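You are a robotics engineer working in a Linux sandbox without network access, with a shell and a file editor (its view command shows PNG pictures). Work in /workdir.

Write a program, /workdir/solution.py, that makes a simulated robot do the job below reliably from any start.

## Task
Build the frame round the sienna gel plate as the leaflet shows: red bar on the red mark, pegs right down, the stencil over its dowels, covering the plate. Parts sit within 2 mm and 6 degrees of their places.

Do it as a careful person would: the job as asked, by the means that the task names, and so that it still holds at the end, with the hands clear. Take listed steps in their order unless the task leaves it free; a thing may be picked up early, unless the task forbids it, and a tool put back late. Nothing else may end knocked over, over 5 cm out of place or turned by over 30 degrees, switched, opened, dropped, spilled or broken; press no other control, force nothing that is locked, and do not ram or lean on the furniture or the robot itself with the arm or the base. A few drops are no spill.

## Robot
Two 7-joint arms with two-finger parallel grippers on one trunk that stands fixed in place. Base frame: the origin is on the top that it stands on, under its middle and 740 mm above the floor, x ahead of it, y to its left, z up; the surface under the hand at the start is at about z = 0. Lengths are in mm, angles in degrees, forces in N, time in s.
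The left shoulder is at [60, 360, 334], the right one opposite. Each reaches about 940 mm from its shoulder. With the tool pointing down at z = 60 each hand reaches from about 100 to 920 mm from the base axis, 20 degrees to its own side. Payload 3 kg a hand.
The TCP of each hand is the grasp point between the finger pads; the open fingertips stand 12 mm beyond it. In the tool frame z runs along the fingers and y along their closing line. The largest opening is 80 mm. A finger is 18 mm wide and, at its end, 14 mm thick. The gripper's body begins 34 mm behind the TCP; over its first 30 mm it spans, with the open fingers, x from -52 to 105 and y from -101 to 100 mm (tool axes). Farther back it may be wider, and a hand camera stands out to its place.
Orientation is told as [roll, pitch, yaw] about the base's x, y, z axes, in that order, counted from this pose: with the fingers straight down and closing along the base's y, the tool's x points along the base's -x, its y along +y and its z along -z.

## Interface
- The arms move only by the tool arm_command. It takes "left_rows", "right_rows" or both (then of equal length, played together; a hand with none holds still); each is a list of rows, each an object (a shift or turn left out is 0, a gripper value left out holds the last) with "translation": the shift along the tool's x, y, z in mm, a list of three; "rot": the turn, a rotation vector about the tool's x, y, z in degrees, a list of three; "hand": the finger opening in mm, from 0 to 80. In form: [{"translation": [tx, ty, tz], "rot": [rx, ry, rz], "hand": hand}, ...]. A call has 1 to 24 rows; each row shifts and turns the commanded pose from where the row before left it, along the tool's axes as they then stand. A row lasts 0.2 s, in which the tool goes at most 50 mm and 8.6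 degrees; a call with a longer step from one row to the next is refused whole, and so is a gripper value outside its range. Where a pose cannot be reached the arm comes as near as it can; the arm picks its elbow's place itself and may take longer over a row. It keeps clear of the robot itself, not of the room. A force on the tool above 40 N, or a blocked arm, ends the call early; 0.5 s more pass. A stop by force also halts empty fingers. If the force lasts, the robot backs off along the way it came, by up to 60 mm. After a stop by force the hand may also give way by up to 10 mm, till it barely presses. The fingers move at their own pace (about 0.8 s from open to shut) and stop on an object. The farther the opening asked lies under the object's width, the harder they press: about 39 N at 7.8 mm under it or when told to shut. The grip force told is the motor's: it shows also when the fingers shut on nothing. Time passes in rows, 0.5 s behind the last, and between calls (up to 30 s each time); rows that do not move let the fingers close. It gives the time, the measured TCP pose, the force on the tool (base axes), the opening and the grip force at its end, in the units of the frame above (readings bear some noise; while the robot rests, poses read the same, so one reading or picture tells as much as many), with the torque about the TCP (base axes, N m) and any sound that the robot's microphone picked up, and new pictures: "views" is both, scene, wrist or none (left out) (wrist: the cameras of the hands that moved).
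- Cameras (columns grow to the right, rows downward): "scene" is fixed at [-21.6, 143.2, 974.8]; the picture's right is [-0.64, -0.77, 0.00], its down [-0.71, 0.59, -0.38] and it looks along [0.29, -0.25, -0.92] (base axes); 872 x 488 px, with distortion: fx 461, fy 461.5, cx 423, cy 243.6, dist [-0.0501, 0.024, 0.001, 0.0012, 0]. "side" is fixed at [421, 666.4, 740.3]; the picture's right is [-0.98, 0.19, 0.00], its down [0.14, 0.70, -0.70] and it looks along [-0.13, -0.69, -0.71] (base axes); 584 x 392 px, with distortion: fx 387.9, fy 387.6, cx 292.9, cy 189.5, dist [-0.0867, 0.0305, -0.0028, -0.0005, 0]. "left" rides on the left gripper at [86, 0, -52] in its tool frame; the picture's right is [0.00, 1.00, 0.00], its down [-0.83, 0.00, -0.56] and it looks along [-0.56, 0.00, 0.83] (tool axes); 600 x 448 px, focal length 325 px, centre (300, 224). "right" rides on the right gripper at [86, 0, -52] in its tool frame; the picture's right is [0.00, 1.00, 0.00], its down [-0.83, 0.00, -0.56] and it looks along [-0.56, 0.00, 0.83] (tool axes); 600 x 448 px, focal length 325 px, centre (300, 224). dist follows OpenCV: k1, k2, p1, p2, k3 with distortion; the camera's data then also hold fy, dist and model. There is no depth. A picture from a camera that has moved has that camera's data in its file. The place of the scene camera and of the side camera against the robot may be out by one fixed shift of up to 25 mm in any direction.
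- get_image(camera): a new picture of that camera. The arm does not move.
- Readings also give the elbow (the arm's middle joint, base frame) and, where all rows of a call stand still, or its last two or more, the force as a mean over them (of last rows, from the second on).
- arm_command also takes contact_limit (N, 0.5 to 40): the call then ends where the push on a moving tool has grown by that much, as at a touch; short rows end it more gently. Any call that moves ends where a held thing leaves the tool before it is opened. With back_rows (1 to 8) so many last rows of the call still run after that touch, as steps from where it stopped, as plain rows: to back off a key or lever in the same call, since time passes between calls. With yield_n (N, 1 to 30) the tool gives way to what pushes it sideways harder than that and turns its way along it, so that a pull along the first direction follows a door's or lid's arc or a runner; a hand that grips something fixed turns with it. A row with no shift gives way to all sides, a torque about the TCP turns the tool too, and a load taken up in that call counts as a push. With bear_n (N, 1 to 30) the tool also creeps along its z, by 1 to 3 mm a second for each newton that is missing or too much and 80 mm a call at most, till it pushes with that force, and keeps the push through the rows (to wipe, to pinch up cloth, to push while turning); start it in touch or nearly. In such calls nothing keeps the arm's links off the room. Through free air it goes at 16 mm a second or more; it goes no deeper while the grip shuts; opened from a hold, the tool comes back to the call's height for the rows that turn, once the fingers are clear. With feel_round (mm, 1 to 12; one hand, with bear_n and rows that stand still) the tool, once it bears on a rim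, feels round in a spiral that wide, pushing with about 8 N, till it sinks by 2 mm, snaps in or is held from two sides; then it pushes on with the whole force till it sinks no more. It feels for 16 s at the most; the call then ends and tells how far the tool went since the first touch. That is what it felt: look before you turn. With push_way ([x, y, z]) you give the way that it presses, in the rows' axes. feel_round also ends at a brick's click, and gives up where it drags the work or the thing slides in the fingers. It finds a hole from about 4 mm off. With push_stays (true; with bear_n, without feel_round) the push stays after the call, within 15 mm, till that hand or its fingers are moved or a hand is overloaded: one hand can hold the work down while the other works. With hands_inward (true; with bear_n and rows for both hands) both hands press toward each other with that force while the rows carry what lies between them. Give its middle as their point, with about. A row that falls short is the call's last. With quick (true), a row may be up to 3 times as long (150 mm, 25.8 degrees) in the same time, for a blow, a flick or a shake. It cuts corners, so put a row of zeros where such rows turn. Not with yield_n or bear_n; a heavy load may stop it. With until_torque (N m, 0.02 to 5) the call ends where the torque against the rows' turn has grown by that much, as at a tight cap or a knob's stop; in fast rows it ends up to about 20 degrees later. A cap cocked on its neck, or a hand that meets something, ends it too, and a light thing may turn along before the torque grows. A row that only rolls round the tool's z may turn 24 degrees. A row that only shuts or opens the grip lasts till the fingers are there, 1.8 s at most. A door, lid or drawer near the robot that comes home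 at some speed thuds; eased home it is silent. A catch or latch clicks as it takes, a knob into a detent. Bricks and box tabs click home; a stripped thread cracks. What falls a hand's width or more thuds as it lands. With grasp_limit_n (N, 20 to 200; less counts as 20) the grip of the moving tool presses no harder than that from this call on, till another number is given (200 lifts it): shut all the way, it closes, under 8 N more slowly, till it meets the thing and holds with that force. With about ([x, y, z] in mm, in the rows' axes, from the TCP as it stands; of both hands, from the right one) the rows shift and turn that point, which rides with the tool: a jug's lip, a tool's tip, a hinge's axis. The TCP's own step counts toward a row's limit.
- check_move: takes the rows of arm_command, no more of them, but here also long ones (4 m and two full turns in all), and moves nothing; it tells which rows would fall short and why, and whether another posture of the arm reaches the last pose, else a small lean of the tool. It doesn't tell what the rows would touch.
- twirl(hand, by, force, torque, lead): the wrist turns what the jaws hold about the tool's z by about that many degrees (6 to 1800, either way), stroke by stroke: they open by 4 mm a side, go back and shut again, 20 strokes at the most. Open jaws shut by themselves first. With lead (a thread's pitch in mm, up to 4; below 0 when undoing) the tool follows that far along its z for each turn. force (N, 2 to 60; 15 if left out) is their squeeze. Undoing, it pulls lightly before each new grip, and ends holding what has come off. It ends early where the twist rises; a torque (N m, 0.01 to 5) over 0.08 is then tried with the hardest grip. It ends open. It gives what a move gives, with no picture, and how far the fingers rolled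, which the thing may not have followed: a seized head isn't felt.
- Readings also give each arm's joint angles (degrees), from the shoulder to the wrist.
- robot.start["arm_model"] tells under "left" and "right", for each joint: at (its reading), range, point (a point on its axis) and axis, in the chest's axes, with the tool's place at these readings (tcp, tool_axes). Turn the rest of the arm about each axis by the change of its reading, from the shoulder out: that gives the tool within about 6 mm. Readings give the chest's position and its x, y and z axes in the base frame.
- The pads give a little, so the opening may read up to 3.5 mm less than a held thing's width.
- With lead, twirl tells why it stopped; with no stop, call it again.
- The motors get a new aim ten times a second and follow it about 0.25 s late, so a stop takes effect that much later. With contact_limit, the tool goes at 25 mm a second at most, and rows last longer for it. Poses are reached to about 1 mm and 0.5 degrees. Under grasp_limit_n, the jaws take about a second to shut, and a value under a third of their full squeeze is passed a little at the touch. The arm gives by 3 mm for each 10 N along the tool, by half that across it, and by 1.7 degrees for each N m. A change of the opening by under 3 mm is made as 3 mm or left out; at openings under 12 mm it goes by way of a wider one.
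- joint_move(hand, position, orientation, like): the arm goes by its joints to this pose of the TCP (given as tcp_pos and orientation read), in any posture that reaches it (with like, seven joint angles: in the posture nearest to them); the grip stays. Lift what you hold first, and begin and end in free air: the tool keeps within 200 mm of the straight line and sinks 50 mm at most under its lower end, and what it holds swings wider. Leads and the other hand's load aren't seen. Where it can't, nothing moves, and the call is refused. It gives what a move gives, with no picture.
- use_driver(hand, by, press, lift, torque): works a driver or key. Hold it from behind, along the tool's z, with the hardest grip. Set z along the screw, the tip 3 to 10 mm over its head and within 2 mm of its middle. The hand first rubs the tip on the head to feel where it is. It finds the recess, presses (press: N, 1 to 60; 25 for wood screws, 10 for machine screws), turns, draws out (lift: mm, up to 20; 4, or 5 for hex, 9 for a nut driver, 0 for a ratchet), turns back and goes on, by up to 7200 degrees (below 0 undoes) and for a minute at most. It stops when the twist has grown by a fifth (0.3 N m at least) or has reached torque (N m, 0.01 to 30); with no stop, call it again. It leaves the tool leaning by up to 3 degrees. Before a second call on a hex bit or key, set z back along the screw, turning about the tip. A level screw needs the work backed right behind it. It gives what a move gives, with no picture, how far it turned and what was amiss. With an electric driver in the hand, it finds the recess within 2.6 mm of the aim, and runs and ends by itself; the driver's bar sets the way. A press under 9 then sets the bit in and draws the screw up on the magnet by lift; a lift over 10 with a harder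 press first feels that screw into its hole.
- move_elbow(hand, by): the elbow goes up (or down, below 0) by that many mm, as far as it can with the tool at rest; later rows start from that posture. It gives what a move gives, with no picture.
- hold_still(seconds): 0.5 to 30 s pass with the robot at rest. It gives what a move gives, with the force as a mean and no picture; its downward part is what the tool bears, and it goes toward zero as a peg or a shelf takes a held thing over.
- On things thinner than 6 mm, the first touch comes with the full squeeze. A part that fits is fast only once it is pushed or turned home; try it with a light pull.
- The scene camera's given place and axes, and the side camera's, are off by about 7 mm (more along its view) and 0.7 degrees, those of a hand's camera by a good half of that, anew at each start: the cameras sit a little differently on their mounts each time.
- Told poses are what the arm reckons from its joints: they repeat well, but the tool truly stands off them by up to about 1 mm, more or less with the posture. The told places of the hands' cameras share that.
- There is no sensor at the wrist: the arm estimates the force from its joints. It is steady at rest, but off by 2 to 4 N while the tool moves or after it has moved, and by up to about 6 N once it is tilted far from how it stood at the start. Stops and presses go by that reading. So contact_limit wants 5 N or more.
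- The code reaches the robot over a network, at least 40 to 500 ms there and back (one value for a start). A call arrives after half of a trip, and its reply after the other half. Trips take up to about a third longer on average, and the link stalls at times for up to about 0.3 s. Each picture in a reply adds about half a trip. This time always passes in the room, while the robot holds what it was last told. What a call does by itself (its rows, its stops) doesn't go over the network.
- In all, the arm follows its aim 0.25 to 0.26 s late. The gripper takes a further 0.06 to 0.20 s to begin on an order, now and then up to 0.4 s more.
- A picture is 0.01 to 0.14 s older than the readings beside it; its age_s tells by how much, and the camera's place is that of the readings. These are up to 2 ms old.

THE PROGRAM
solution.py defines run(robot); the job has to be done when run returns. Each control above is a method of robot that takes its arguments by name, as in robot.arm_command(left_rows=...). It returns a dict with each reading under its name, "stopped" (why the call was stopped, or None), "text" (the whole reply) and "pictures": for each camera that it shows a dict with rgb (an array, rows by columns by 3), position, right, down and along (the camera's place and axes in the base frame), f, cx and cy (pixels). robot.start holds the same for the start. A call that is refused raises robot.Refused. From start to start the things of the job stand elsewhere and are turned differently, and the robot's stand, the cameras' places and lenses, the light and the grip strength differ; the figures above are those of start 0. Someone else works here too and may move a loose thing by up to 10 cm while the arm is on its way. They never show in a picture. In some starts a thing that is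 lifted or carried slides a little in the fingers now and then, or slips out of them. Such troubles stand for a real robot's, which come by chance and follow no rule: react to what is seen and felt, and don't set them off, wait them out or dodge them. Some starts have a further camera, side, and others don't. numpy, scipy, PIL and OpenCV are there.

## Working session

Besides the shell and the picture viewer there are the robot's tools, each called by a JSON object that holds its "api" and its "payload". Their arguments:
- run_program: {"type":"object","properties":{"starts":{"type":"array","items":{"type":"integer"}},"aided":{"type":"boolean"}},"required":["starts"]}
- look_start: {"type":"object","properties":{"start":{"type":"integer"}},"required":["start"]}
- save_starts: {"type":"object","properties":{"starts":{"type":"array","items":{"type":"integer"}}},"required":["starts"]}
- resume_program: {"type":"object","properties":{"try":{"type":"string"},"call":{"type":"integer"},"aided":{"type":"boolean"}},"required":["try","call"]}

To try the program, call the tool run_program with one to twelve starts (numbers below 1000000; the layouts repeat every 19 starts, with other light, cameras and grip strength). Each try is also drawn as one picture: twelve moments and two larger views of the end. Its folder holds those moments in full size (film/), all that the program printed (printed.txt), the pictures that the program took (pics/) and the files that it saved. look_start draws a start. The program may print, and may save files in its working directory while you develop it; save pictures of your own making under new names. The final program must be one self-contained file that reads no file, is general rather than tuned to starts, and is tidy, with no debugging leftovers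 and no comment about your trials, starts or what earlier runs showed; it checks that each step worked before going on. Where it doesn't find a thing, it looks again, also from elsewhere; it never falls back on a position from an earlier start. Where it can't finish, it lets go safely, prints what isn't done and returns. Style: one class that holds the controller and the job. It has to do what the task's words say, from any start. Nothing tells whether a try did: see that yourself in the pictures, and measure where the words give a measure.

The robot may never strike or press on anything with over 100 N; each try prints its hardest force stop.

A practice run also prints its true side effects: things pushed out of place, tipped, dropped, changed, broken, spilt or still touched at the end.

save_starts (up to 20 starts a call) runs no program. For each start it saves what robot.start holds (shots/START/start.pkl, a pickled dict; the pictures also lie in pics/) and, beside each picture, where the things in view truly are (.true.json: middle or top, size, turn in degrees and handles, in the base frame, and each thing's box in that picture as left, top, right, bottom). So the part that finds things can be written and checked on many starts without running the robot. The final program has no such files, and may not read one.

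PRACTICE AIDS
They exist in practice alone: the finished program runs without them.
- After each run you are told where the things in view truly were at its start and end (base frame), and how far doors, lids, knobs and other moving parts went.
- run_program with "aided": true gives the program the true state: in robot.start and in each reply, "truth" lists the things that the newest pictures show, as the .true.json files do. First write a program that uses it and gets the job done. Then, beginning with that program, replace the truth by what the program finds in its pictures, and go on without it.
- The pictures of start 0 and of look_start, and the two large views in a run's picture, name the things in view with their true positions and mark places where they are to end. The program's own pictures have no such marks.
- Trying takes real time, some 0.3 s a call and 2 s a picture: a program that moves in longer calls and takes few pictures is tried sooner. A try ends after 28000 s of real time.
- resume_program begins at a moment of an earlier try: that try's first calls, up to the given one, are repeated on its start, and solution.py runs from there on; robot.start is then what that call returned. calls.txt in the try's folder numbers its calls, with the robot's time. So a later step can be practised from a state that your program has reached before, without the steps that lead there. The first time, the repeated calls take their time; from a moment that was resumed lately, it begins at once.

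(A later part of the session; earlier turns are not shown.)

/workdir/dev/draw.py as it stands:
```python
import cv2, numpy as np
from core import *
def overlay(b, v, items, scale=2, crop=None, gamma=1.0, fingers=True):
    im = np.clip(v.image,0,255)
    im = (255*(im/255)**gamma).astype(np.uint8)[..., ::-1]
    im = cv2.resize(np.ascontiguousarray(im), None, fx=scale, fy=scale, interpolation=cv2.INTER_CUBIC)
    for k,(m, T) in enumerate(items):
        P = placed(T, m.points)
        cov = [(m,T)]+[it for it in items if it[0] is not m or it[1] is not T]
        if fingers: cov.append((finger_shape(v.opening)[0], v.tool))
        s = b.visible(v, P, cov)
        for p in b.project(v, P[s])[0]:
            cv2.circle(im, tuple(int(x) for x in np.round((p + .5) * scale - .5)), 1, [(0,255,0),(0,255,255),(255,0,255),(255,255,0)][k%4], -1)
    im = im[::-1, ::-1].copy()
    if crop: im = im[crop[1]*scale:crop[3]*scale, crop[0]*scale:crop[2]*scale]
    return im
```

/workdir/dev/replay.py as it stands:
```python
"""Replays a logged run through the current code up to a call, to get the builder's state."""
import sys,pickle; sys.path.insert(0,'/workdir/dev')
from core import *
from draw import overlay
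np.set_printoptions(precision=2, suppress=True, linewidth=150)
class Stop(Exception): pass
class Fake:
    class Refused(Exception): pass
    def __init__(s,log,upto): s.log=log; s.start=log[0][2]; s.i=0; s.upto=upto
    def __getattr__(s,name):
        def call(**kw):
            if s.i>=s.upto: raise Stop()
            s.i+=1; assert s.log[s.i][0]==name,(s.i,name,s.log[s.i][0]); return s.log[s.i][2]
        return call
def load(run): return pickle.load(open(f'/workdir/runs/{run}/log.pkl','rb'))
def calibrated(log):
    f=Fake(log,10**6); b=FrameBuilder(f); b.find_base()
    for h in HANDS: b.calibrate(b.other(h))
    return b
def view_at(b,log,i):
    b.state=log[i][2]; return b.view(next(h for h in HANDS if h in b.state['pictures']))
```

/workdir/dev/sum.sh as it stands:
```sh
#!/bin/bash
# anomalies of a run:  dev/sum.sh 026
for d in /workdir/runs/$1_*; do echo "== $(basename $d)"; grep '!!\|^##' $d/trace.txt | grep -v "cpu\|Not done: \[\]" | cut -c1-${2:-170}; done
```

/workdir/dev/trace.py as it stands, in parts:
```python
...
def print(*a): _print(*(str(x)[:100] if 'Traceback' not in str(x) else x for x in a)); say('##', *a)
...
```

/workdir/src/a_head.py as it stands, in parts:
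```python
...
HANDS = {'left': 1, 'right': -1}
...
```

{"api": "run_program", "payload": {"starts": [10,18,12,16], "aided": true}}

```text
start 10: the program ran to its end; ended at 757 s after 363 calls; force stops 0; side effects: none; picture: runs/026_start10/film.png
truly, at the start (base frame, mm): dark side bar middle [367.0, 210.0, 22.0], turned 93.0 degrees; dark side bar middle [385.0, -167.0, 22.0], turned -92.0 degrees; pale front bar middle [385.0, -227.0, 20.0], turned 1.0 degrees; red back bar middle [419.0, -301.0, 20.0], turned -171.0 degrees; yellow peg middle [245.0, -167.0, 30.0], turned -90.0 degrees; yellow peg middle [245.0, -217.0, 30.0], turned -90.0 degrees; yellow peg middle [245.0, -267.0, 30.0], turned -90.0 degrees; yellow peg middle [245.0, -317.0, 30.0], turned -90.0 degrees; register dowel middle [171.0, 174.0, 18.0], turned 99.0 degrees; register dowel middle [167.0, 273.0, 18.0], turned 1.0 degrees; framed pebble stencil middle [408.0, 346.0, 27.0], turned -11.0 degrees; frame leaflet middle [620.0, 8.0, 133.0], turned -90.0 degrees; frame project board middle [355.0, 8.0, 16.0], turned -90.0 degrees; gel plate base middle [320.0, 8.0, 26.0], turned -90.0 degrees
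truly, at the end (base frame, mm): dark side bar middle [320.0, 97.0, 31.0], turned 90.0 degrees; dark side bar middle [320.0, -83.0, 31.0], turned -90.0 degrees; pale front bar middle [256.0, 7.0, 32.0], turned 90.0 degrees; red back bar middle [383.0, 7.0, 32.0], turned -90.0 degrees; yellow peg middle [384.0, 97.0, 34.0], turned -94.0 degrees; yellow peg middle [256.0, -83.0, 34.0], turned -90.0 degrees; yellow peg middle [256.0, 97.0, 34.0], turned -75.0 degrees; yellow peg middle [384.0, -83.0, 34.0], turned -90.0 degrees; register dowel middle [366.0, -10.0, 30.0], turned 0.0 degrees; register dowel middle [384.0, -33.0, 42.0], turned 1.0 degrees; framed pebble stencil middle [407.0, 347.0, 27.0], turned -11.0 degrees; teal t-shirt middle [329.0, -496.0, 32.0], its own corners (two of the hem, then the upper outer ends) [[242.0, -503.0, 2.0], [314.0, -491.0, 1.0], [374.0, -594.0, 1.0], [270.0, -420.0, 1.0]], the middle of its top edge [416.0, -519.0, 2.0], 21% lying open; spotted cloth middle [332.0, 521.0, 15.0], its own corners [[468.0, 591.0, 1.0], [253.0, 601.0, 1.0], [205.0, 443.0, 1.0], [448.0, 453.0, 2.0]], 38% lying open
dowel: stopped in row 11 (right hand): the arm was blocked; the commanded pose is now the measured o
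dowel: stopped in row 14 (right hand): the held thing left the tool; the commanded pose is now the m
dowel: no hand can take the dowel
dowel: no hand can take the dowel
dowel: no hand can take the dowel
dowel: the fingers missed the dowel
dowel: no hand can take the dowel
dowel: no hand can take the dowel
Not done: ['dowel', 'stencil']
cpu 57 s

start 18: the program ran to its end; ended at 670 s after 331 calls; force stops 0; side effects: none; picture: runs/026_start18/film.png
truly, at the start (base frame, mm): dark side bar middle [385.0, 183.0, 22.0], turned -88.0 degrees; dark side bar middle [385.0, -167.0, 22.0], turned -92.0 degrees; pale front bar middle [385.0, -227.0, 20.0], turned 1.0 degrees; red back bar middle [431.0, -327.0, 20.0], turned 7.0 degrees; yellow peg middle [245.0, -167.0, 30.0], turned -90.0 degrees; yellow peg middle [245.0, -217.0, 30.0], turned -90.0 degrees; yellow peg middle [245.0, -267.0, 30.0], turned -90.0 degrees; yellow peg middle [245.0, -317.0, 30.0], turned -90.0 degrees; register dowel middle [254.0, 163.0, 30.0], turned 104.0 degrees; register dowel middle [186.0, 268.0, 6.0], turned -89.0 degrees; framed pebble stencil middle [393.0, 297.0, 19.0], turned -89.0 degrees; frame leaflet middle [620.0, 8.0, 133.0], turned -90.0 degrees
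truly, at the end (base frame, mm): dark side bar middle [320.0, 98.0, 31.0], turned -90.0 degrees; dark side bar middle [320.0, -82.0, 31.0], turned -90.0 degrees; pale front bar middle [256.0, 7.0, 32.0], turned 90.0 degrees; red back bar middle [384.0, 8.0, 32.0], turned 90.0 degrees; yellow peg middle [384.0, 98.0, 34.0], turned -90.0 degrees; yellow peg middle [256.0, -83.0, 34.0], turned -91.0 degrees; yellow peg middle [256.0, 97.0, 34.0], turned -90.0 degrees; yellow peg middle [384.0, -82.0, 34.0], turned -90.0 degrees; register dowel middle [384.0, -32.0, 42.0], turned 103.0 degrees; register dowel middle [324.0, -169.0, 18.0], turned -89.0 degrees; framed pebble stencil middle [393.0, 297.0, 19.0], turned -89.0 degrees; teal t-shirt middle [329.0, -496.0, 32.0], its own corners (two of the hem, then the upper outer ends) [[241.0, -504.0, 2.0], [314.0, -491.0, 1.0], [374.0, -594.0, 1.0], [270.0, -420.0, 1.0]], the middle of its top edge [416.0, -519.0, 2.0], 21% lying open; spotted cloth middle [332.0, 521.0, 15.0], its own corners [[468.0, 591.0, 1.0], [253.0, 601.0, 1.0], [205.0, 443.0, 1.0], [448.0, 453.0, 2.0]], 38% lying open
dowel: the dowel is not where it was seen
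dowel: stopped in row 20 (right hand): the arm was blocked; the commanded pose is now the measured o
dowel: stopped in row 3 (right hand): the arm was blocked (forearm on something outside); the comman
dowel: stopped in row 6 (right hand): the arm was blocked (forearm on something outside); the comman
dowel: stopped in row 3 (right hand): the arm was blocked (forearm on something outside); the comman
dowel: stopped in row 5 (right hand): the arm was blocked (forearm on something outside); the comman
Traceback (most recent call last):
  File "solution.py", line 1097, in run
    try: dev_main(rec)
         ~~~~~~~~^^^^^
  File "solution.py", line 1149, in dev_main
    try: FrameBuilder(robot).build()
         ~~~~~~~~~~~~~~~~~~~~~~~~~^^
  File "solution.py", line 1079, in build
    self.park(hand)
    ~~~~~~~~~^^^^^^
  File "solution.py", line 307, in park
    self.travel(hand, pose)
    ~~~~~~~~~~~^^^^^^^^^^^^
  File "solution.py", line 293, in travel
    self.move(hand, self.route(hand, self.tool(hand), goal, height)[:-1], step, opening=opening)
    ~~~~~~~~~^^^^^^^^^^^^^^^^^^^^^^^^^^^^^^^^^^^^^^^^^^^^^^^^^^^^^^^^^^^^^^^^^^^^^^^^^^^^^^^^^^^
  File "solution.py", line 261, in move
    raise RuntimeError(stopped)
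RuntimeError: stopped in row 5 (right hand): the arm was blocked (forearm on something outside); the commanded pose is now the measured one

cpu 39 s

start 12: the program ran to its end; ended at 638 s after 349 calls; force stops 0; side effects: none; picture: runs/026_start12/film.png
truly, at the start (base frame, mm): dark side bar middle [385.0, 183.0, 22.0], turned -88.0 degrees; dark side bar middle [385.0, -167.0, 22.0], turned -92.0 degrees; pale front bar middle [385.0, -227.0, 20.0], turned 1.0 degrees; red back bar middle [385.0, -287.0, 20.0], turned -1.0 degrees; yellow peg middle [245.0, -167.0, 30.0], turned -90.0 degrees; yellow peg middle [245.0, -217.0, 30.0], turned -90.0 degrees; yellow peg middle [245.0, -267.0, 30.0], turned -90.0 degrees; yellow peg middle [245.0, -317.0, 30.0], turned -90.0 degrees; register dowel middle [284.0, 222.0, 30.0], turned -55.0 degrees; register dowel middle [240.0, 297.0, 30.0], turned -136.0 degrees; framed pebble stencil middle [424.0, 362.0, 22.0], turned 1.0 degrees; frame leaflet middle [620.0, 8.0, 133.0], turned -90.0 degrees; frame project board middle [355.0, 8.0, 16.0], turned -90.0 degrees
truly, at the end (base frame, mm): dark side bar middle [320.0, 98.0, 31.0], turned -90.0 degrees; dark side bar middle [320.0, -82.0, 31.0], turned -90.0 degrees; pale front bar middle [256.0, 8.0, 32.0], turned 90.0 degrees; red back bar middle [384.0, 7.0, 32.0], turned 90.0 degrees; yellow peg middle [384.0, 98.0, 34.0], turned -90.0 degrees; yellow peg middle [256.0, -82.0, 34.0], turned -90.0 degrees; yellow peg middle [256.0, 98.0, 34.0], turned -76.0 degrees; yellow peg middle [384.0, -82.0, 34.0], turned -90.0 degrees; register dowel middle [384.0, -33.0, 42.0], turned -56.0 degrees; register dowel middle [384.0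, 47.0, 42.0], turned -136.0 degrees; framed pebble stencil middle [424.0, 363.0, 21.0], turned 0.0 degrees; teal t-shirt middle [329.0, -496.0, 32.0], its own corners (two of the hem, then the upper outer ends) [[241.0, -504.0, 2.0], [314.0, -491.0, 1.0], [374.0, -594.0, 1.0], [270.0, -420.0, 1.0]], the middle of its top edge [416.0, -519.0, 2.0], 21% lying open; spotted cloth middle [332.0, 521.0, 15.0], its own corners [[468.0, 591.0, 1.0], [253.0, 601.0, 1.0], [205.0, 443.0, 1.0], [448.0, 453.0, 2.0]], 38% lying open
stencil: no hand can take the stencil
stencil: no hand can take the stencil
stencil: no hand can take the stencil
stencil: no hand can take the stencil
stencil: no hand can take the stencil
stencil: no hand can take the stencil
Not done: ['stencil']
cpu 43 s

start 16: the program ran to its end; ended at 857 s after 733 calls; force stops 0; side effects: none; picture: runs/026_start16/film.png
truly, at the start (base frame, mm): dark side bar middle [385.0, 33.0, 22.0], turned -88.0 degrees; dark side bar middle [385.0, -317.0, 22.0], turned -92.0 degrees; pale front bar middle [385.0, -377.0, 20.0], turned 1.0 degrees; red back bar middle [385.0, -437.0, 20.0], turned -1.0 degrees; yellow peg middle [245.0, -317.0, 30.0], turned -90.0 degrees; yellow peg middle [245.0, -367.0, 30.0], turned -90.0 degrees; yellow peg middle [245.0, -417.0, 30.0], turned -90.0 degrees; yellow peg middle [245.0, -467.0, 30.0], turned -90.0 degrees; register dowel middle [154.0, 22.0, 18.0], turned 72.0 degrees; register dowel middle [279.0, 143.0, 30.0], turned 37.0 degrees; framed pebble stencil middle [438.0, 151.0, 19.0], turned 8.0 degrees; frame leaflet middle [620.0, -142.0, 133.0], turned -90.0 degrees; frame project board middle [355.0, -142.0, 16.0], turned -90.0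 degrees; gel plate base middle [320.0, -142.0, 26.0], turned -90.0 degrees; teal t-shirt middle [329.0, -646.0, 32.0], its own corners (two of the hem, then the upper outer ends) [[242.0, -653.0, 2.0], [314.0, -641.0, 1.0], [374.0, -744.0, 1.0], [270.0, -570.0, 1.0]], the middle of its top edge [416.0, -669.0, 2.0], 21% lying open
truly, at the end (base frame, mm): dark side bar middle [319.0, -52.0, 31.0], turned -90.0 degrees; dark side bar middle [319.0, -233.0, 31.0], turned -90.0 degrees; pale front bar middle [255.0, -143.0, 32.0], turned 90.0 degrees; red back bar middle [383.0, -142.0, 32.0], turned 90.0 degrees; yellow peg middle [383.0, -52.0, 34.0], turned -89.0 degrees; yellow peg middle [255.0, -233.0, 34.0], turned -90.0 degrees; yellow peg middle [255.0, -53.0, 34.0], turned -90.0 degrees; yellow peg middle [383.0, -232.0, 34.0], turned -90.0 degrees; register dowel middle [154.0, 22.0, 18.0], turned 72.0 degrees; register dowel middle [383.0, -182.0, 42.0], turned 36.0 degrees; framed pebble stencil middle [438.0, 150.0, 19.0], turned 8.0 degrees; teal t-shirt middle [329.0, -646.0, 32.0], its own corners (two of the hem, then the upper outer ends) [[242.0, -653.0, 2.0], [314.0, -641.0, 1.0], [374.0, -744.0, 1.0], [270.0, -570.0, 1.0]], the middle of its top edge [416.0, -669.0, 2.0], 21% lying open; spotted cloth middle [332.0, 371.0, 15.0], its own corners [[468.0, 441.0, 1.0], [253.0, 451.0, 1.0], [205.0, 293.0, 1.0], [448.0, 303.0, 2.0]], 38% lying open
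pale bar: stopped in row 4 (right hand): the held thing left the tool; the commanded pose is now the
dowel: no hand can take the dowel
dowel: no hand can take the dowel
dowel: no hand can take the dowel
dowel: no hand can take the dowel
dowel: no hand can take the dowel
dowel: no hand can take the dowel
Not done: ['dowel', 'stencil']
cpu 47 s
```

```bash
cd /workdir; dev/sum.sh 026 175 | grep -v "reaches" | uniq | awk '!/no hand can|-> none/ || c[$0~/no hand/ ? "a" : "b"]++%5==0'; sed -n '/dowel/,$p' runs/026_start18/trace.txt | grep -v "note_parts" | tail -42 | head -22| cut -c1-220
```

```text
== 026_start10
  94  230s forget: hover q0.82 (384.0 -226.2 20.1|z -0.01 -0.10 1.00|x1) ERR[-1.0 0.8 0.1] t6/0 !!
## [stop] 261 stopped in row 11 (right hand): the arm was blocked; the commanded pose is now the measured one
## dowel: stopped in row 11 (right hand): the arm was blocked; the commanded pose is now the measured one
## [stop] 270 stopped in row 14 (right hand): the held thing left the tool; the commanded pose is now the measured one
## dowel: stopped in row 14 (right hand): the held thing left the tool; the commanded pose is now the measured one
 310  631s plan: dowel (296.2 76.2 30.0|z 1.00 0.01 -0.00|x-180) -> none !!
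## dowel: no hand can take the dowel
 326  670s plan: dowel (342.7 76.2 30.0|z -1.00 -0.02 0.00|x-179) -> none !!
 340  706s forget: hover q0.55 (366.6 -28.0 46.0|z 0.01 -1.00 0.00|x-90) ERR[-17.4 5.0 4.0] t90/0 !!
 342  710s fit: grasp dowel q0.42 [-1.0 -0.6 0.2 0.0 0.0 -0.1] !!
## dowel: the fingers missed the dowel
 361  750s plan: dowel (343.2 75.7 30.0|z -1.00 -0.00 -0.00|x0) -> none !!
## Not done: ['dowel', 'stencil']
== 026_start12
  95  212s forget: hover q0.88 (385.2 -225.5 20.1|z -0.01 -0.09 1.00|x1) ERR[0.2 1.5 0.1] t5/0 !!
 102  225s fit_load: pale bar held (3.4 -0.1 13.5|z 0.00 0.00 -1.00|x0) w19.1 ERR[0.3 3.4 -0.2] t1/4 !!
 104  227s fit_load: pale bar held (3.4 -0.1 13.5|z 0.00 0.00 -1.00|x0) w19.1 ERR[-0.8 3.8 -0.8] t0/4 !!
## stencil: no hand can take the stencil
 344  626s plan: stencil (424.3 408.8 9.4|z 0.00 0.27 0.96|x-180) -> none !!
## stencil: no hand can take the stencil
## Not done: ['stencil']
== 026_start16
  91  222s forget: hover q0.90 (385.4 -375.9 20.7|z 0.01 -0.10 0.99|x1) ERR[0.4 1.1 0.7] t6/0 !!
## [stop] 96 stopped in row 4 (right hand): the held thing left the tool; the commanded pose is now the measured one
## pale bar: stopped in row 4 (right hand): the held thing left the tool; the commanded pose is now the measured one
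 105  248s forget: hover q0.89 (386.0 -380.5 20.4|z 0.00 0.05 1.00|x2) ERR[0.0 -0.5 0.4] t3/0 !!
 219  458s fit_load: peg held (11.5 -0.2 20.2|z -0.50 0.01 -0.87|x48) w14.3 ERR[2.2 1.4 0.3] t0/1 !!
 227  470s push_down: short 22.9 off [0.2 0.0 21.5] !!
## [stop] 228 stopped in row 3 (left hand): it sank and bears again, or is held from two sides; the commanded pose is now th
 246  511s forget: hover q0.64 (245.0 -464.6 30.5|z 0.00 0.00 1.00|x0) ERR[0.0 2.4 0.5] t0/0 !!
 453  716s plan: dowel (153.4 21.6 18.0|z 0.00 0.00 1.00|x-0) -> none !!
 603  776s plan: dowel (153.4 21.7 18.0|z -0.00 0.00 1.00|x-0) -> none !!
## dowel: no hand can take the dowel
## Not done: ['dowel', 'stencil']
== 026_start18
 104  251s fit_load: pale bar held (3.7 0.1 11.5|z 0.01 0.00 -1.00|x-0) w19.4 ERR[0.9 4.1 1.3] t0/2 !!
 106  254s fit_load: pale bar held (3.7 0.1 11.4|z 0.01 0.00 -1.00|x-0) w19.4 ERR[0.3 4.2 1.4] t0/2 !!
 297  593s plan: dowel (186.2 264.3 6.0|z 1.00 0.03 0.00|x1) -> none !!
 301  604s forget: hover q0.34 (184.7 265.7 6.0|z 1.00 0.00 0.00|x1) ERR[-1.3 -2.3 0.0] t90/90 !!
## dowel: the dowel is not where it was seen
## [stop] 326 stopped in row 20 (right hand): the arm was blocked; the commanded pose is now the measured one
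## dowel: stopped in row 20 (right hand): the arm was blocked; the commanded pose is now the measured one
## [stop] 327 stopped in row 3 (right hand): the arm was blocked (forearm on something outside); the commanded pose is now t
## dowel: stopped in row 3 (right hand): the arm was blocked (forearm on something outside); the commanded pose is now the measured one
## [stop] 328 stopped in row 6 (right hand): the arm was blocked (forearm on something outside); the commanded pose is now t
## dowel: stopped in row 6 (right hand): the arm was blocked (forearm on something outside); the commanded pose is now the measured one
## [stop] 329 stopped in row 3 (right hand): the arm was blocked (forearm on something outside); the commanded pose is now t
## dowel: stopped in row 3 (right hand): the arm was blocked (forearm on something outside); the commanded pose is now the measured one
## [stop] 330 stopped in row 5 (right hand): the arm was blocked (forearm on something outside); the commanded pose is now t
## dowel: stopped in row 5 (right hand): the arm was blocked (forearm on something outside); the commanded pose is now the measured one
## [stop] 331 stopped in row 5 (right hand): the arm was blocked (forearm on something outside); the commanded pose is now t
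## Traceback (most recent call last):
 309  620s plan: dowel (186.4 267.5 6.0|z -1.00 -0.03 -0.00|x1) -> none !!
 312  625s plan: dowel (186.4 267.5 6.0|z -1.00 -0.03 -0.00|x1) -> right cost 3.2 open 30 grip (186.4 267.5 16.3|z -0.37 -0.01 -0.93|x1) put (323.9 -167.9 28.2|z -0.37 -0.01 -0.93|x2)
 316  636s forget: hover q0.40 (184.9 268.0 6.0|z 1.00 0.02 -0.00|x-180) ERR[-1.1 0.0 0.0] t90/90
 318  640s fit: grasp dowel q0.77 [0.0 0.1 -0.0 0.0 -0.0 -0.0]
 319  641s grasp: right w10.7 f39 held (4.3 0.0 10.2|z -0.93 0.01 0.38|x0)
## [stop] 326 stopped in row 20 (right hand): the arm was blocked; the commanded pose is now the measured one
## dowel: stopped in row 20 (right hand): the arm was blocked; the commanded pose is now the measured one
 326  660s recover: done
## [stop] 327 stopped in row 3 (right hand): the arm was blocked (forearm on something outside); the commanded pose is now t
## dowel: stopped in row 3 (right hand): the arm was blocked (forearm on something outside); the commanded pose is now the measured one
 327  662s recover: done
## [stop] 328 stopped in row 6 (right hand): the arm was blocked (forearm on something outside); the commanded pose is now t
## dowel: stopped in row 6 (right hand): the arm was blocked (forearm on something outside); the commanded pose is now the measured one
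 328  664s recover: done
## [stop] 329 stopped in row 3 (right hand): the arm was blocked (forearm on something outside); the commanded pose is now t
## dowel: stopped in row 3 (right hand): the arm was blocked (forearm on something outside); the commanded pose is now the measured one
 329  666s recover: done
## [stop] 330 stopped in row 5 (right hand): the arm was blocked (forearm on something outside); the commanded pose is now t
## dowel: stopped in row 5 (right hand): the arm was blocked (forearm on something outside); the commanded pose is now the measured one
 330  668s recover: done
## [stop] 331 stopped in row 5 (right hand): the arm was blocked (forearm on something outside); the commanded pose is now t
## Traceback (most recent call last):
```

View /workdir/runs/026_start18/film.png

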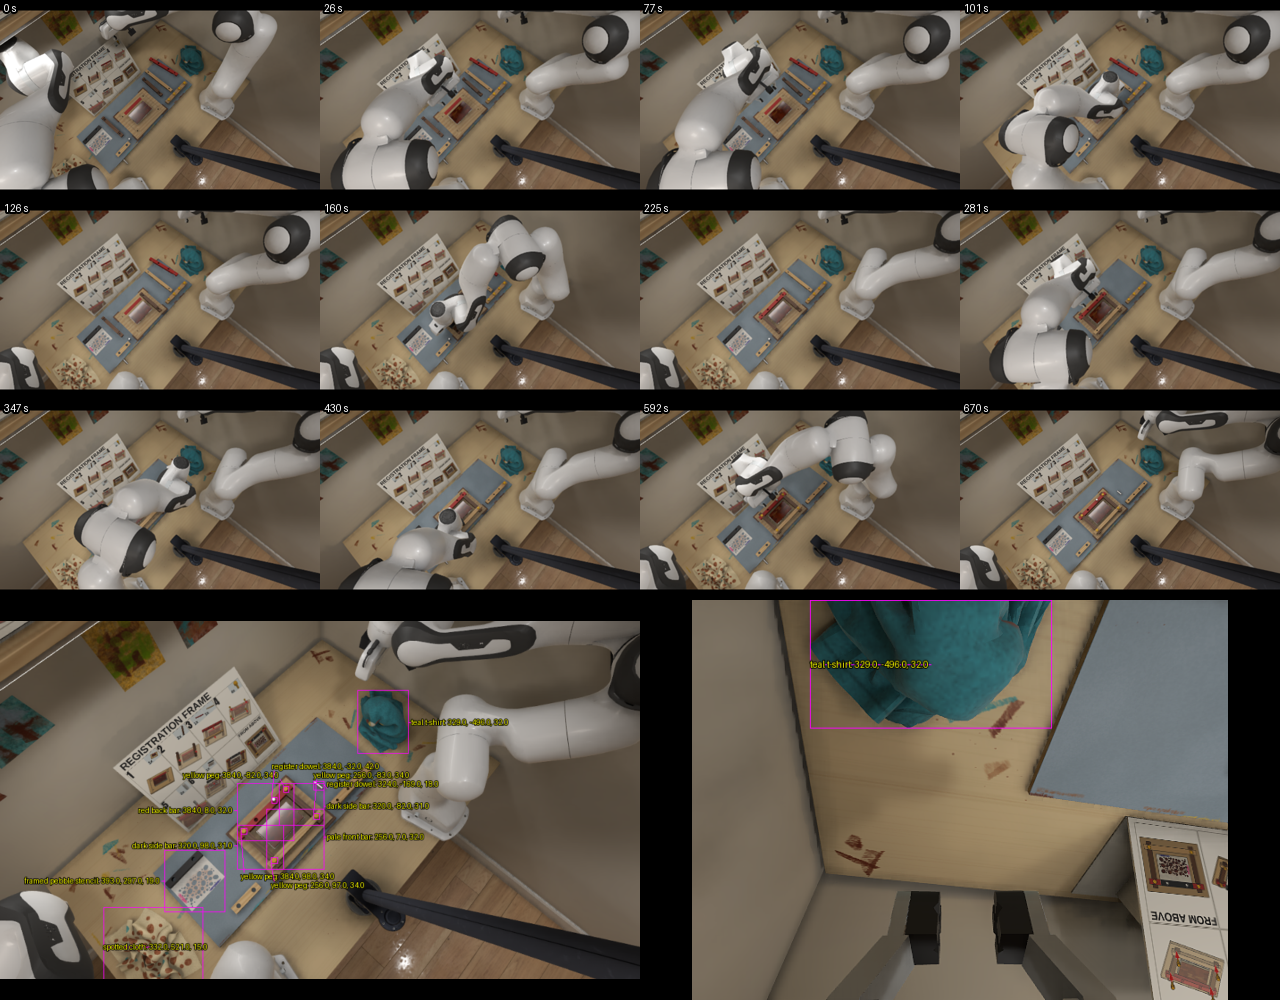

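```bash
cd /workdir && python - <<'E'
import sys; sys.path.insert(0,'/workdir/dev')
from replay import *
def show(run,rng,h):
    log=load(run)
    for i in rng:
        n,kw,r=log[i]
        if h+'_tcp_pos' in r: print(i,len(kw.get(h+'_rows',[])),np.round(r[h+'_tcp_pos']),np.round(r[h+'_orientation']),np.round(r[h+'_joint angles']),np.round(r[h+'_elbow']),np.round(r[h+'_force']))
show('026_start18',range(316,329),'right')
print(); show('026_start10',range(255,272),'right')
log=load('026_start10'); print(log[0][2]['arm_model']['right'].keys() if isinstance(log[0][2]['arm_model']['right'],dict) else '', log[0][2]['arm_model']['right'])
for run in ('024_start0','025_start1','025_start7','025_start10','026_start10','026_start12','026_start16','026_start18'):
    log=load(run); print(run,[ (min(r['right_elbow'][1] for n,k,r in log if 'right_elbow' in r), max(r['left_elbow'][1] for n,k,r in log if 'right_elbow' in r), min(min(r[h+'_elbow'][2] for h in HANDS) for n,k,r in log if 'right_elbow' in r))])
E
grep -n "dowel" runs/026_start10/trace.txt | grep -v note_ | sed -n 1,12p | cut -c1-220; grep reaches runs/026_start16/trace.txt | tail -42 | cut -c1-330 | awk 'NR%4==0' | sed 's/hand would fall short//' | cut -c12-260
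```

```text
316 3 [185. 268.  41.] [   0.  -22. -179.] [ 36.  56.  43.  98. -20.  47. -99.] [ 265. -139.  461.] [-3.  0.  0.]
317 5 [186. 268.  22.] [  -0.  -22. -178.] [ 37.  58.  42.  98. -21.  45. -99.] [ 267. -135.  449.] [-1. -1.  2.]
318 6 [185. 268.  17.] [  -0.  -22. -179.] [ 37.  58.  42.  98. -21.  44. -99.] [ 267. -134.  447.] [-0.  0.  1.]
319 1 [185. 268.  16.] [  -0.  -22. -179.] [ 37.  59.  42.  98. -21.  44. -99.] [ 267. -134.  446.] [-1.  0.  0.]
320 4 [184. 268.  37.] [  -0.  -22. -179.] [ 36.  56.  43.  99. -20.  46. -98.] [ 266. -139.  459.] [-0. -1. -1.]
321 22 [ 324. -167.   83.] [   0.  -22. -179.] [ -45.   17.   71.  156.  -10.   38. -144.] [ 198. -387.  629.] [-2.  0.  2.]
322 2 [ 324. -168.   43.] [   0.  -22. -179.] [ -31.   25.   54.  154.  -20.   34. -138.] [ 245. -393.  601.] [-2.  0.  2.]
323 13 [ 324. -168.   29.] [  -0.  -22. -179.] [ -27.   27.   49.  154.  -24.   31. -136.] [ 258. -393.  591.] [-3.  0.  2.]
324 1 [ 324. -169.   29.] [  -0.  -22. -179.] [ -27.   27.   49.  154.  -24.   31. -136.] [ 258. -393.  591.] [-3.  0.  2.]
325 5 [ 323. -169.   58.] [  -0.  -22. -179.] [ -36.   22.   60.  156.  -17.   35. -140.] [ 228. -393.  612.] [-2. -0.  0.]
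326 24 [ 368. -380.  223.] [  0. -10.  61.] [-146.   50.  129.  169.  -37.   50.  -42.] [ -77. -528.  578.] [-0. -1. -0.]
327 13 [ 368. -382.  223.] [ 0. -9. 60.] [-148.   48.  132.  170.  -34.   48.  -43.] [ -76. -515.  587.] [-2. -1. -1.]
328 13 [ 376. -424.  242.] [ 1. -7. 36.] [-148.   52.  129.  166.  -41.   55.  -19.] [ -90. -528.  570.] [-0. -2.  2.]

255 0 [ 400. -540.  300.] [ -0.   0. -30.] [ 12. -33. -38. 150. -23.  60.  21.] [ -47. -435.  634.] [-0.  1.  1.]
256 0 [ 400. -540.  300.] [ -0.   0. -30.] [ 12. -33. -38. 150. -23.  60.  21.] [ -47. -435.  634.] [-1.  2.  1.]
257 0 [ 400. -540.  300.] [ -0.   0. -30.] [ 12. -33. -38. 150. -23.  60.  21.] [ -47. -434.  634.] [-0.  1.  1.]
258 0 [ 400. -540.  300.] [ -0.   0. -30.] [ 12. -33. -38. 150. -23.  60.  21.] [ -47. -434.  634.] [-0.  1.  1.]
259 0 [ 400. -540.  300.] [ -0.   0. -30.] [ 12. -33. -38. 150. -23.  60.  21.] [ -47. -434.  634.] [-0.  1.  1.]
261 21 [ 306. -251.  227.] [-0. -0. 25.] [ 48. -50. -31. 174. -29.  56.  20.] [ -39. -536.  591.] [-0.  1.  1.]
263 17 [170. 174. 119.] [  0.   0. 150.] [103.  21. -24. 128.  15.  34. -83.] [  51. -173.  602.] [-0. -0. -0.]
264 4 [171. 173.  97.] [  0.  -0. 150.] [102.  24. -22. 128.  18.  31. -84.] [  51. -161.  592.] [-0.  1.  0.]
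265 3 [171. 174.  56.] [  0.   0. 150.] [100.  30. -20. 126.  22.  27. -87.] [  48. -134.  570.] [-0.  1. -2.]
266 5 [171. 174.  37.] [  0.   0. 150.] [ 99.  32. -18. 126.  23.  25. -88.] [  50. -124.  560.] [-0.  0.  0.]
267 6 [171. 174.  31.] [  0.   0. 150.] [ 98.  33. -18. 125.  23.  25. -88.] [  51. -121.  556.] [-1.  1.  1.]
268 1 [171. 174.  31.] [ -0.  -0. 150.] [ 98.  33. -17. 126.  24.  24. -88.] [  51. -121.  556.] [-1.  1.  1.]
269 4 [171. 174.  52.] [ -0.  -0. 150.] [ 99.  30. -19. 126.  22.  26. -87.] [  51. -133.  568.] [-0.  2.  1.]
270 14 [382. -32.  96.] [ -0.   0. 150.] [  79.   14.  -31.  145.   18.   24. -118.] [ 129. -223.  622.] [-1.  1. -0.]
271 1 [382. -32.  96.] [ -0.   0. 150.] [  79.   14.  -31.  145.   18.   24. -118.] [ 129. -223.  622.] [-1.  1. -1.]
dict_keys(['at', 'range', 'point', 'axis', 'slides', 'tcp', 'tool_axes']) {'at': [5.41, -4.54, 5.96, 122.4, 0.51, 62.13, 11.14], 'range': [[-164.0, 164.0], [-99.0, 99.0], [-164.0, 164.0], [6.0, 174.0], [-164.0, 164.0], [-33.0, 179.0], [-209.0, 119.0]], 'point': [[60.0, -360.0, 0.0], [60.0, -360.0, 0.0], [35.1, -362.4, 315.0], [115.7, -346.1, 321.5], [486.5, -272.6, 214.9], [486.5, -272.6, 214.9], [572.8, -255.6, 107.9]], 'axis': [[0.0, 0.0, 1.0], [-0.0943, 0.9955, 0.0], [-0.0788, -0.0075, 0.9969], [-0.1969, 0.9804, -0.0082], [0.8674, 0.1703, -0.4676], [-0.1928, 0.9812, -0.0004], [-0.0001, -0.0004, -1.0]], 'slides': [False, False, False, False, False, False, False], 'tcp': [572.8, -255.7, 7.9], 'tool_axes': [[-1.0, 0.0004, 0.0001], [0.0004, 1.0, -0.0004], [-0.0001, -0.0004, -1.0]]}
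024_start0 [(-439.0, 371.9, 448.0)]
025_start1 [(-372.8, 439.0, 335.0)]
025_start7 [(-441.1, 451.9, 449.0)]
025_start10 [(-444.9, 374.1, 465.0)]
026_start10 [(-536.1, 374.1, 469.0)]
026_start12 [(-429.0, 373.1, 448.1)]
026_start16 [(-394.0, 604.1, 314.0)]
026_start18 [(-528.1, 367.1, 446.0)]
57: 260  534s plan: dowel (170.7 173.4 18.0|z 0.00 -0.00 1.00|x-0) -> right cost 0.1 open 30 grip (170.7 173.4 31.5|z 0.00 0.00 -1.00|x-75) put (383.3 -32.6 55.4|z 0.00 -0.00 -1.00|x-75)
59:## dowel: stopped in row 11 (right hand): the arm was blocked; the commanded pose is now the measured one
61: 262  538s plan: dowel (170.7 173.4 18.0|z 0.00 -0.00 1.00|x-0) -> right cost 0.3 open 30 grip (170.7 173.4 31.5|z 0.00 0.00 -1.00|x-30) put (383.3 -32.6 55.4|z 0.00 -0.00 -1.00|x-30)
63: 267  550s fit: grasp dowel q0.72 [-0.1 0.3 -0.3 0.0 0.0 0.0]
66:## dowel: stopped in row 14 (right hand): the held thing left the tool; the commanded pose is now the measured one
68: 273  560s plan: dowel (166.6 272.4 18.0|z -0.00 0.00 1.00|x-0) -> right cost 2.3 open 30 grip (166.6 272.4 34.4|z -0.35 0.35 -0.87|x-45) put (383.3 -32.6 58.3|z -0.35 0.35 -0.87|x-45)
70: 278  572s fit: grasp dowel q0.70 [-0.1 0.1 -0.4 0.0 0.0 0.0]
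72: 283  583s fit_load: dowel held (9.0 0.2 14.9|z -0.50 -0.00 -0.86|x-49) w10.9 ERR[0.0 -0.3 -0.4] t1/1
74: 305  621s measure: dowel err mean [-0.4 -0.2 0.1] max 0.5 base [320.3 7.2 23.7] ERR[-0.0 0.1 -0.2] t1/0
76: 310  631s plan: dowel (296.2 76.2 30.0|z 1.00 0.01 -0.00|x-180) -> none !!
77: 310  631s plan: dowel (296.2 76.2 30.0|z -1.00 -0.01 0.00|x-180) -> none !!
78: 310  631s plan: dowel (296.2 76.2 30.0|z -1.00 -0.01 0.00|x-180) -> none !!
reaches: left NO (153.7 21.2 34.4|z -0.50 0.00 -0.87|x-0) (382.8 -102.6 58.8|z -0.35 -0.35 -0.87|x45) left : row 2, 3, 4, 5, 6, 7, 8, 9 (row 2: the arm would meet the robot's body; short by 29.0 mm and 10.0 degrees; anoth
reaches: left NO (153.7 21.2 34.4|z -0.48 -0.13 -0.87|x15) (382.8 -102.6 58.8|z -0.35 -0.35 -0.87|x45) left : row 2, 3, 4, 5, 6, 7, 8, 9, 10 (row 2: the arm would meet the robot's body; short by 25.0 mm and 8.0 degrees; an
reaches: right NO (153.7 21.2 33.4|z -0.26 0.00 -0.97|x-0) (366.4 33.3 45.9|z -0.26 -0.00 -0.97|x0) right : row 3, 4, 5, 6, 7 (row 3: the arm would meet the robot's body; short by 211.0 mm and 69.0 degrees; another post
reaches: right NO (153.7 21.2 34.0|z -0.36 0.10 -0.93|x-15) (344.4 33.3 46.4|z -0.36 0.10 -0.93|x-15) right : row 2, 3, 4, 5, 6, 7, 8 (row 2: the arm would meet the robot's body; short by 16.0 mm and 5.0 degrees; another 
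reaches: right NO (153.7 21.2 34.0|z -0.36 0.10 -0.93|x-15) (366.4 33.3 46.4|z -0.36 0.10 -0.93|x-15) right : row 2, 3, 4, 5, 6, 7, 8 (row 2: the arm would meet the robot's body; short by 16.0 mm and 5.0 degrees; another 
reaches: right NO (153.7 21.2 34.0|z -0.32 -0.19 -0.93|x30) (366.4 33.3 46.4|z -0.36 0.10 -0.93|x-15) right : row 3, 4, 5, 6, 7, 8, 9 (row 3: the arm would meet the robot's body; short by 203.0 mm and 76.0 degrees; anothe
reaches: left NO (153.7 21.2 34.0|z -0.37 0.00 -0.93|x-0) (344.4 33.3 46.4|z -0.37 -0.00 -0.93|x0) left : row 2, 3, 4, 5, 6, 7, 8, 9, 10 (row 2: the arm would meet the robot's body; short by 10.0 mm and 3.0 degrees; an
reaches: right NO (153.7 21.2 34.0|z -0.36 -0.10 -0.93|x15) (366.4 33.3 46.4|z -0.36 -0.10 -0.93|x15) right : row 3, 4, 5, 6, 7, 8, 9 (row 3: the arm would meet the robot's body; short by 208.0 mm and 74.0 degrees; anothe
reaches: left NO (153.7 21.2 34.4|z -0.50 0.00 -0.87|x-0) (344.4 33.3 46.8|z -0.50 -0.00 -0.87|x0) left : row 2, 3, 4, 5, 6, 7, 8, 9 (row 2: the arm would meet the robot's body; short by 29.0 mm and 10.0 degrees; anoth
reaches: left NO (153.7 21.2 34.4|z -0.48 -0.13 -0.87|x15) (344.4 33.3 46.8|z -0.48 -0.13 -0.87|x15) left : row 2, 3, 4, 5, 6, 7, 8, 9, 10 (row 2: the arm would meet the robot's body; short by 25.0 mm and 8.0 degrees; an
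```

```bash
cd /workdir
ls shots/16/pics shots/18/pics runs/026_start18/film | head -40; python - <<'E'
import cv2,glob,numpy as np
fs=[f for n in (0,16,18,1,2,3,4,5) for f in glob.glob(f'/workdir/shots/{n}/pics/*side.png')][:2]+sorted(glob.glob('/workdir/runs/026_start18/film/*'))[-1:]+glob.glob('/workdir/shots/16/pics/*scene.png')
print(fs); ims=[cv2.resize(cv2.imread(f),(700,440)) for f in fs]
cv2.imwrite('/tmp/m.png',np.vstack([np.hstack(ims[:2]),np.hstack(ims[2:4])]))
E
```

```text
runs/026_start18/film:
00_0s.png
01_26s.png
02_77s.png
03_101s.png
04_126s.png
05_160s.png
06_225s.png
07_281s.png
08_347s.png
09_430s.png
10_592s.png
11_670s.png

shots/16/pics:
000_left.json
000_left.png
000_left.true.json
000_right.json
000_right.png
000_right.true.json
000_scene.json
000_scene.png
000_scene.true.json
000_side.json
000_side.png
000_side.true.json

shots/18/pics:
000_left.json
000_left.png
000_left.true.json
000_right.json
000_right.png
000_right.true.json
000_scene.json
000_scene.png
000_scene.true.json
000_side.json
000_side.png
['/workdir/shots/0/pics/000_side.png', '/workdir/shots/16/pics/000_side.png', '/workdir/runs/026_start18/film/11_670s.png', '/workdir/shots/16/pics/000_scene.png']
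```

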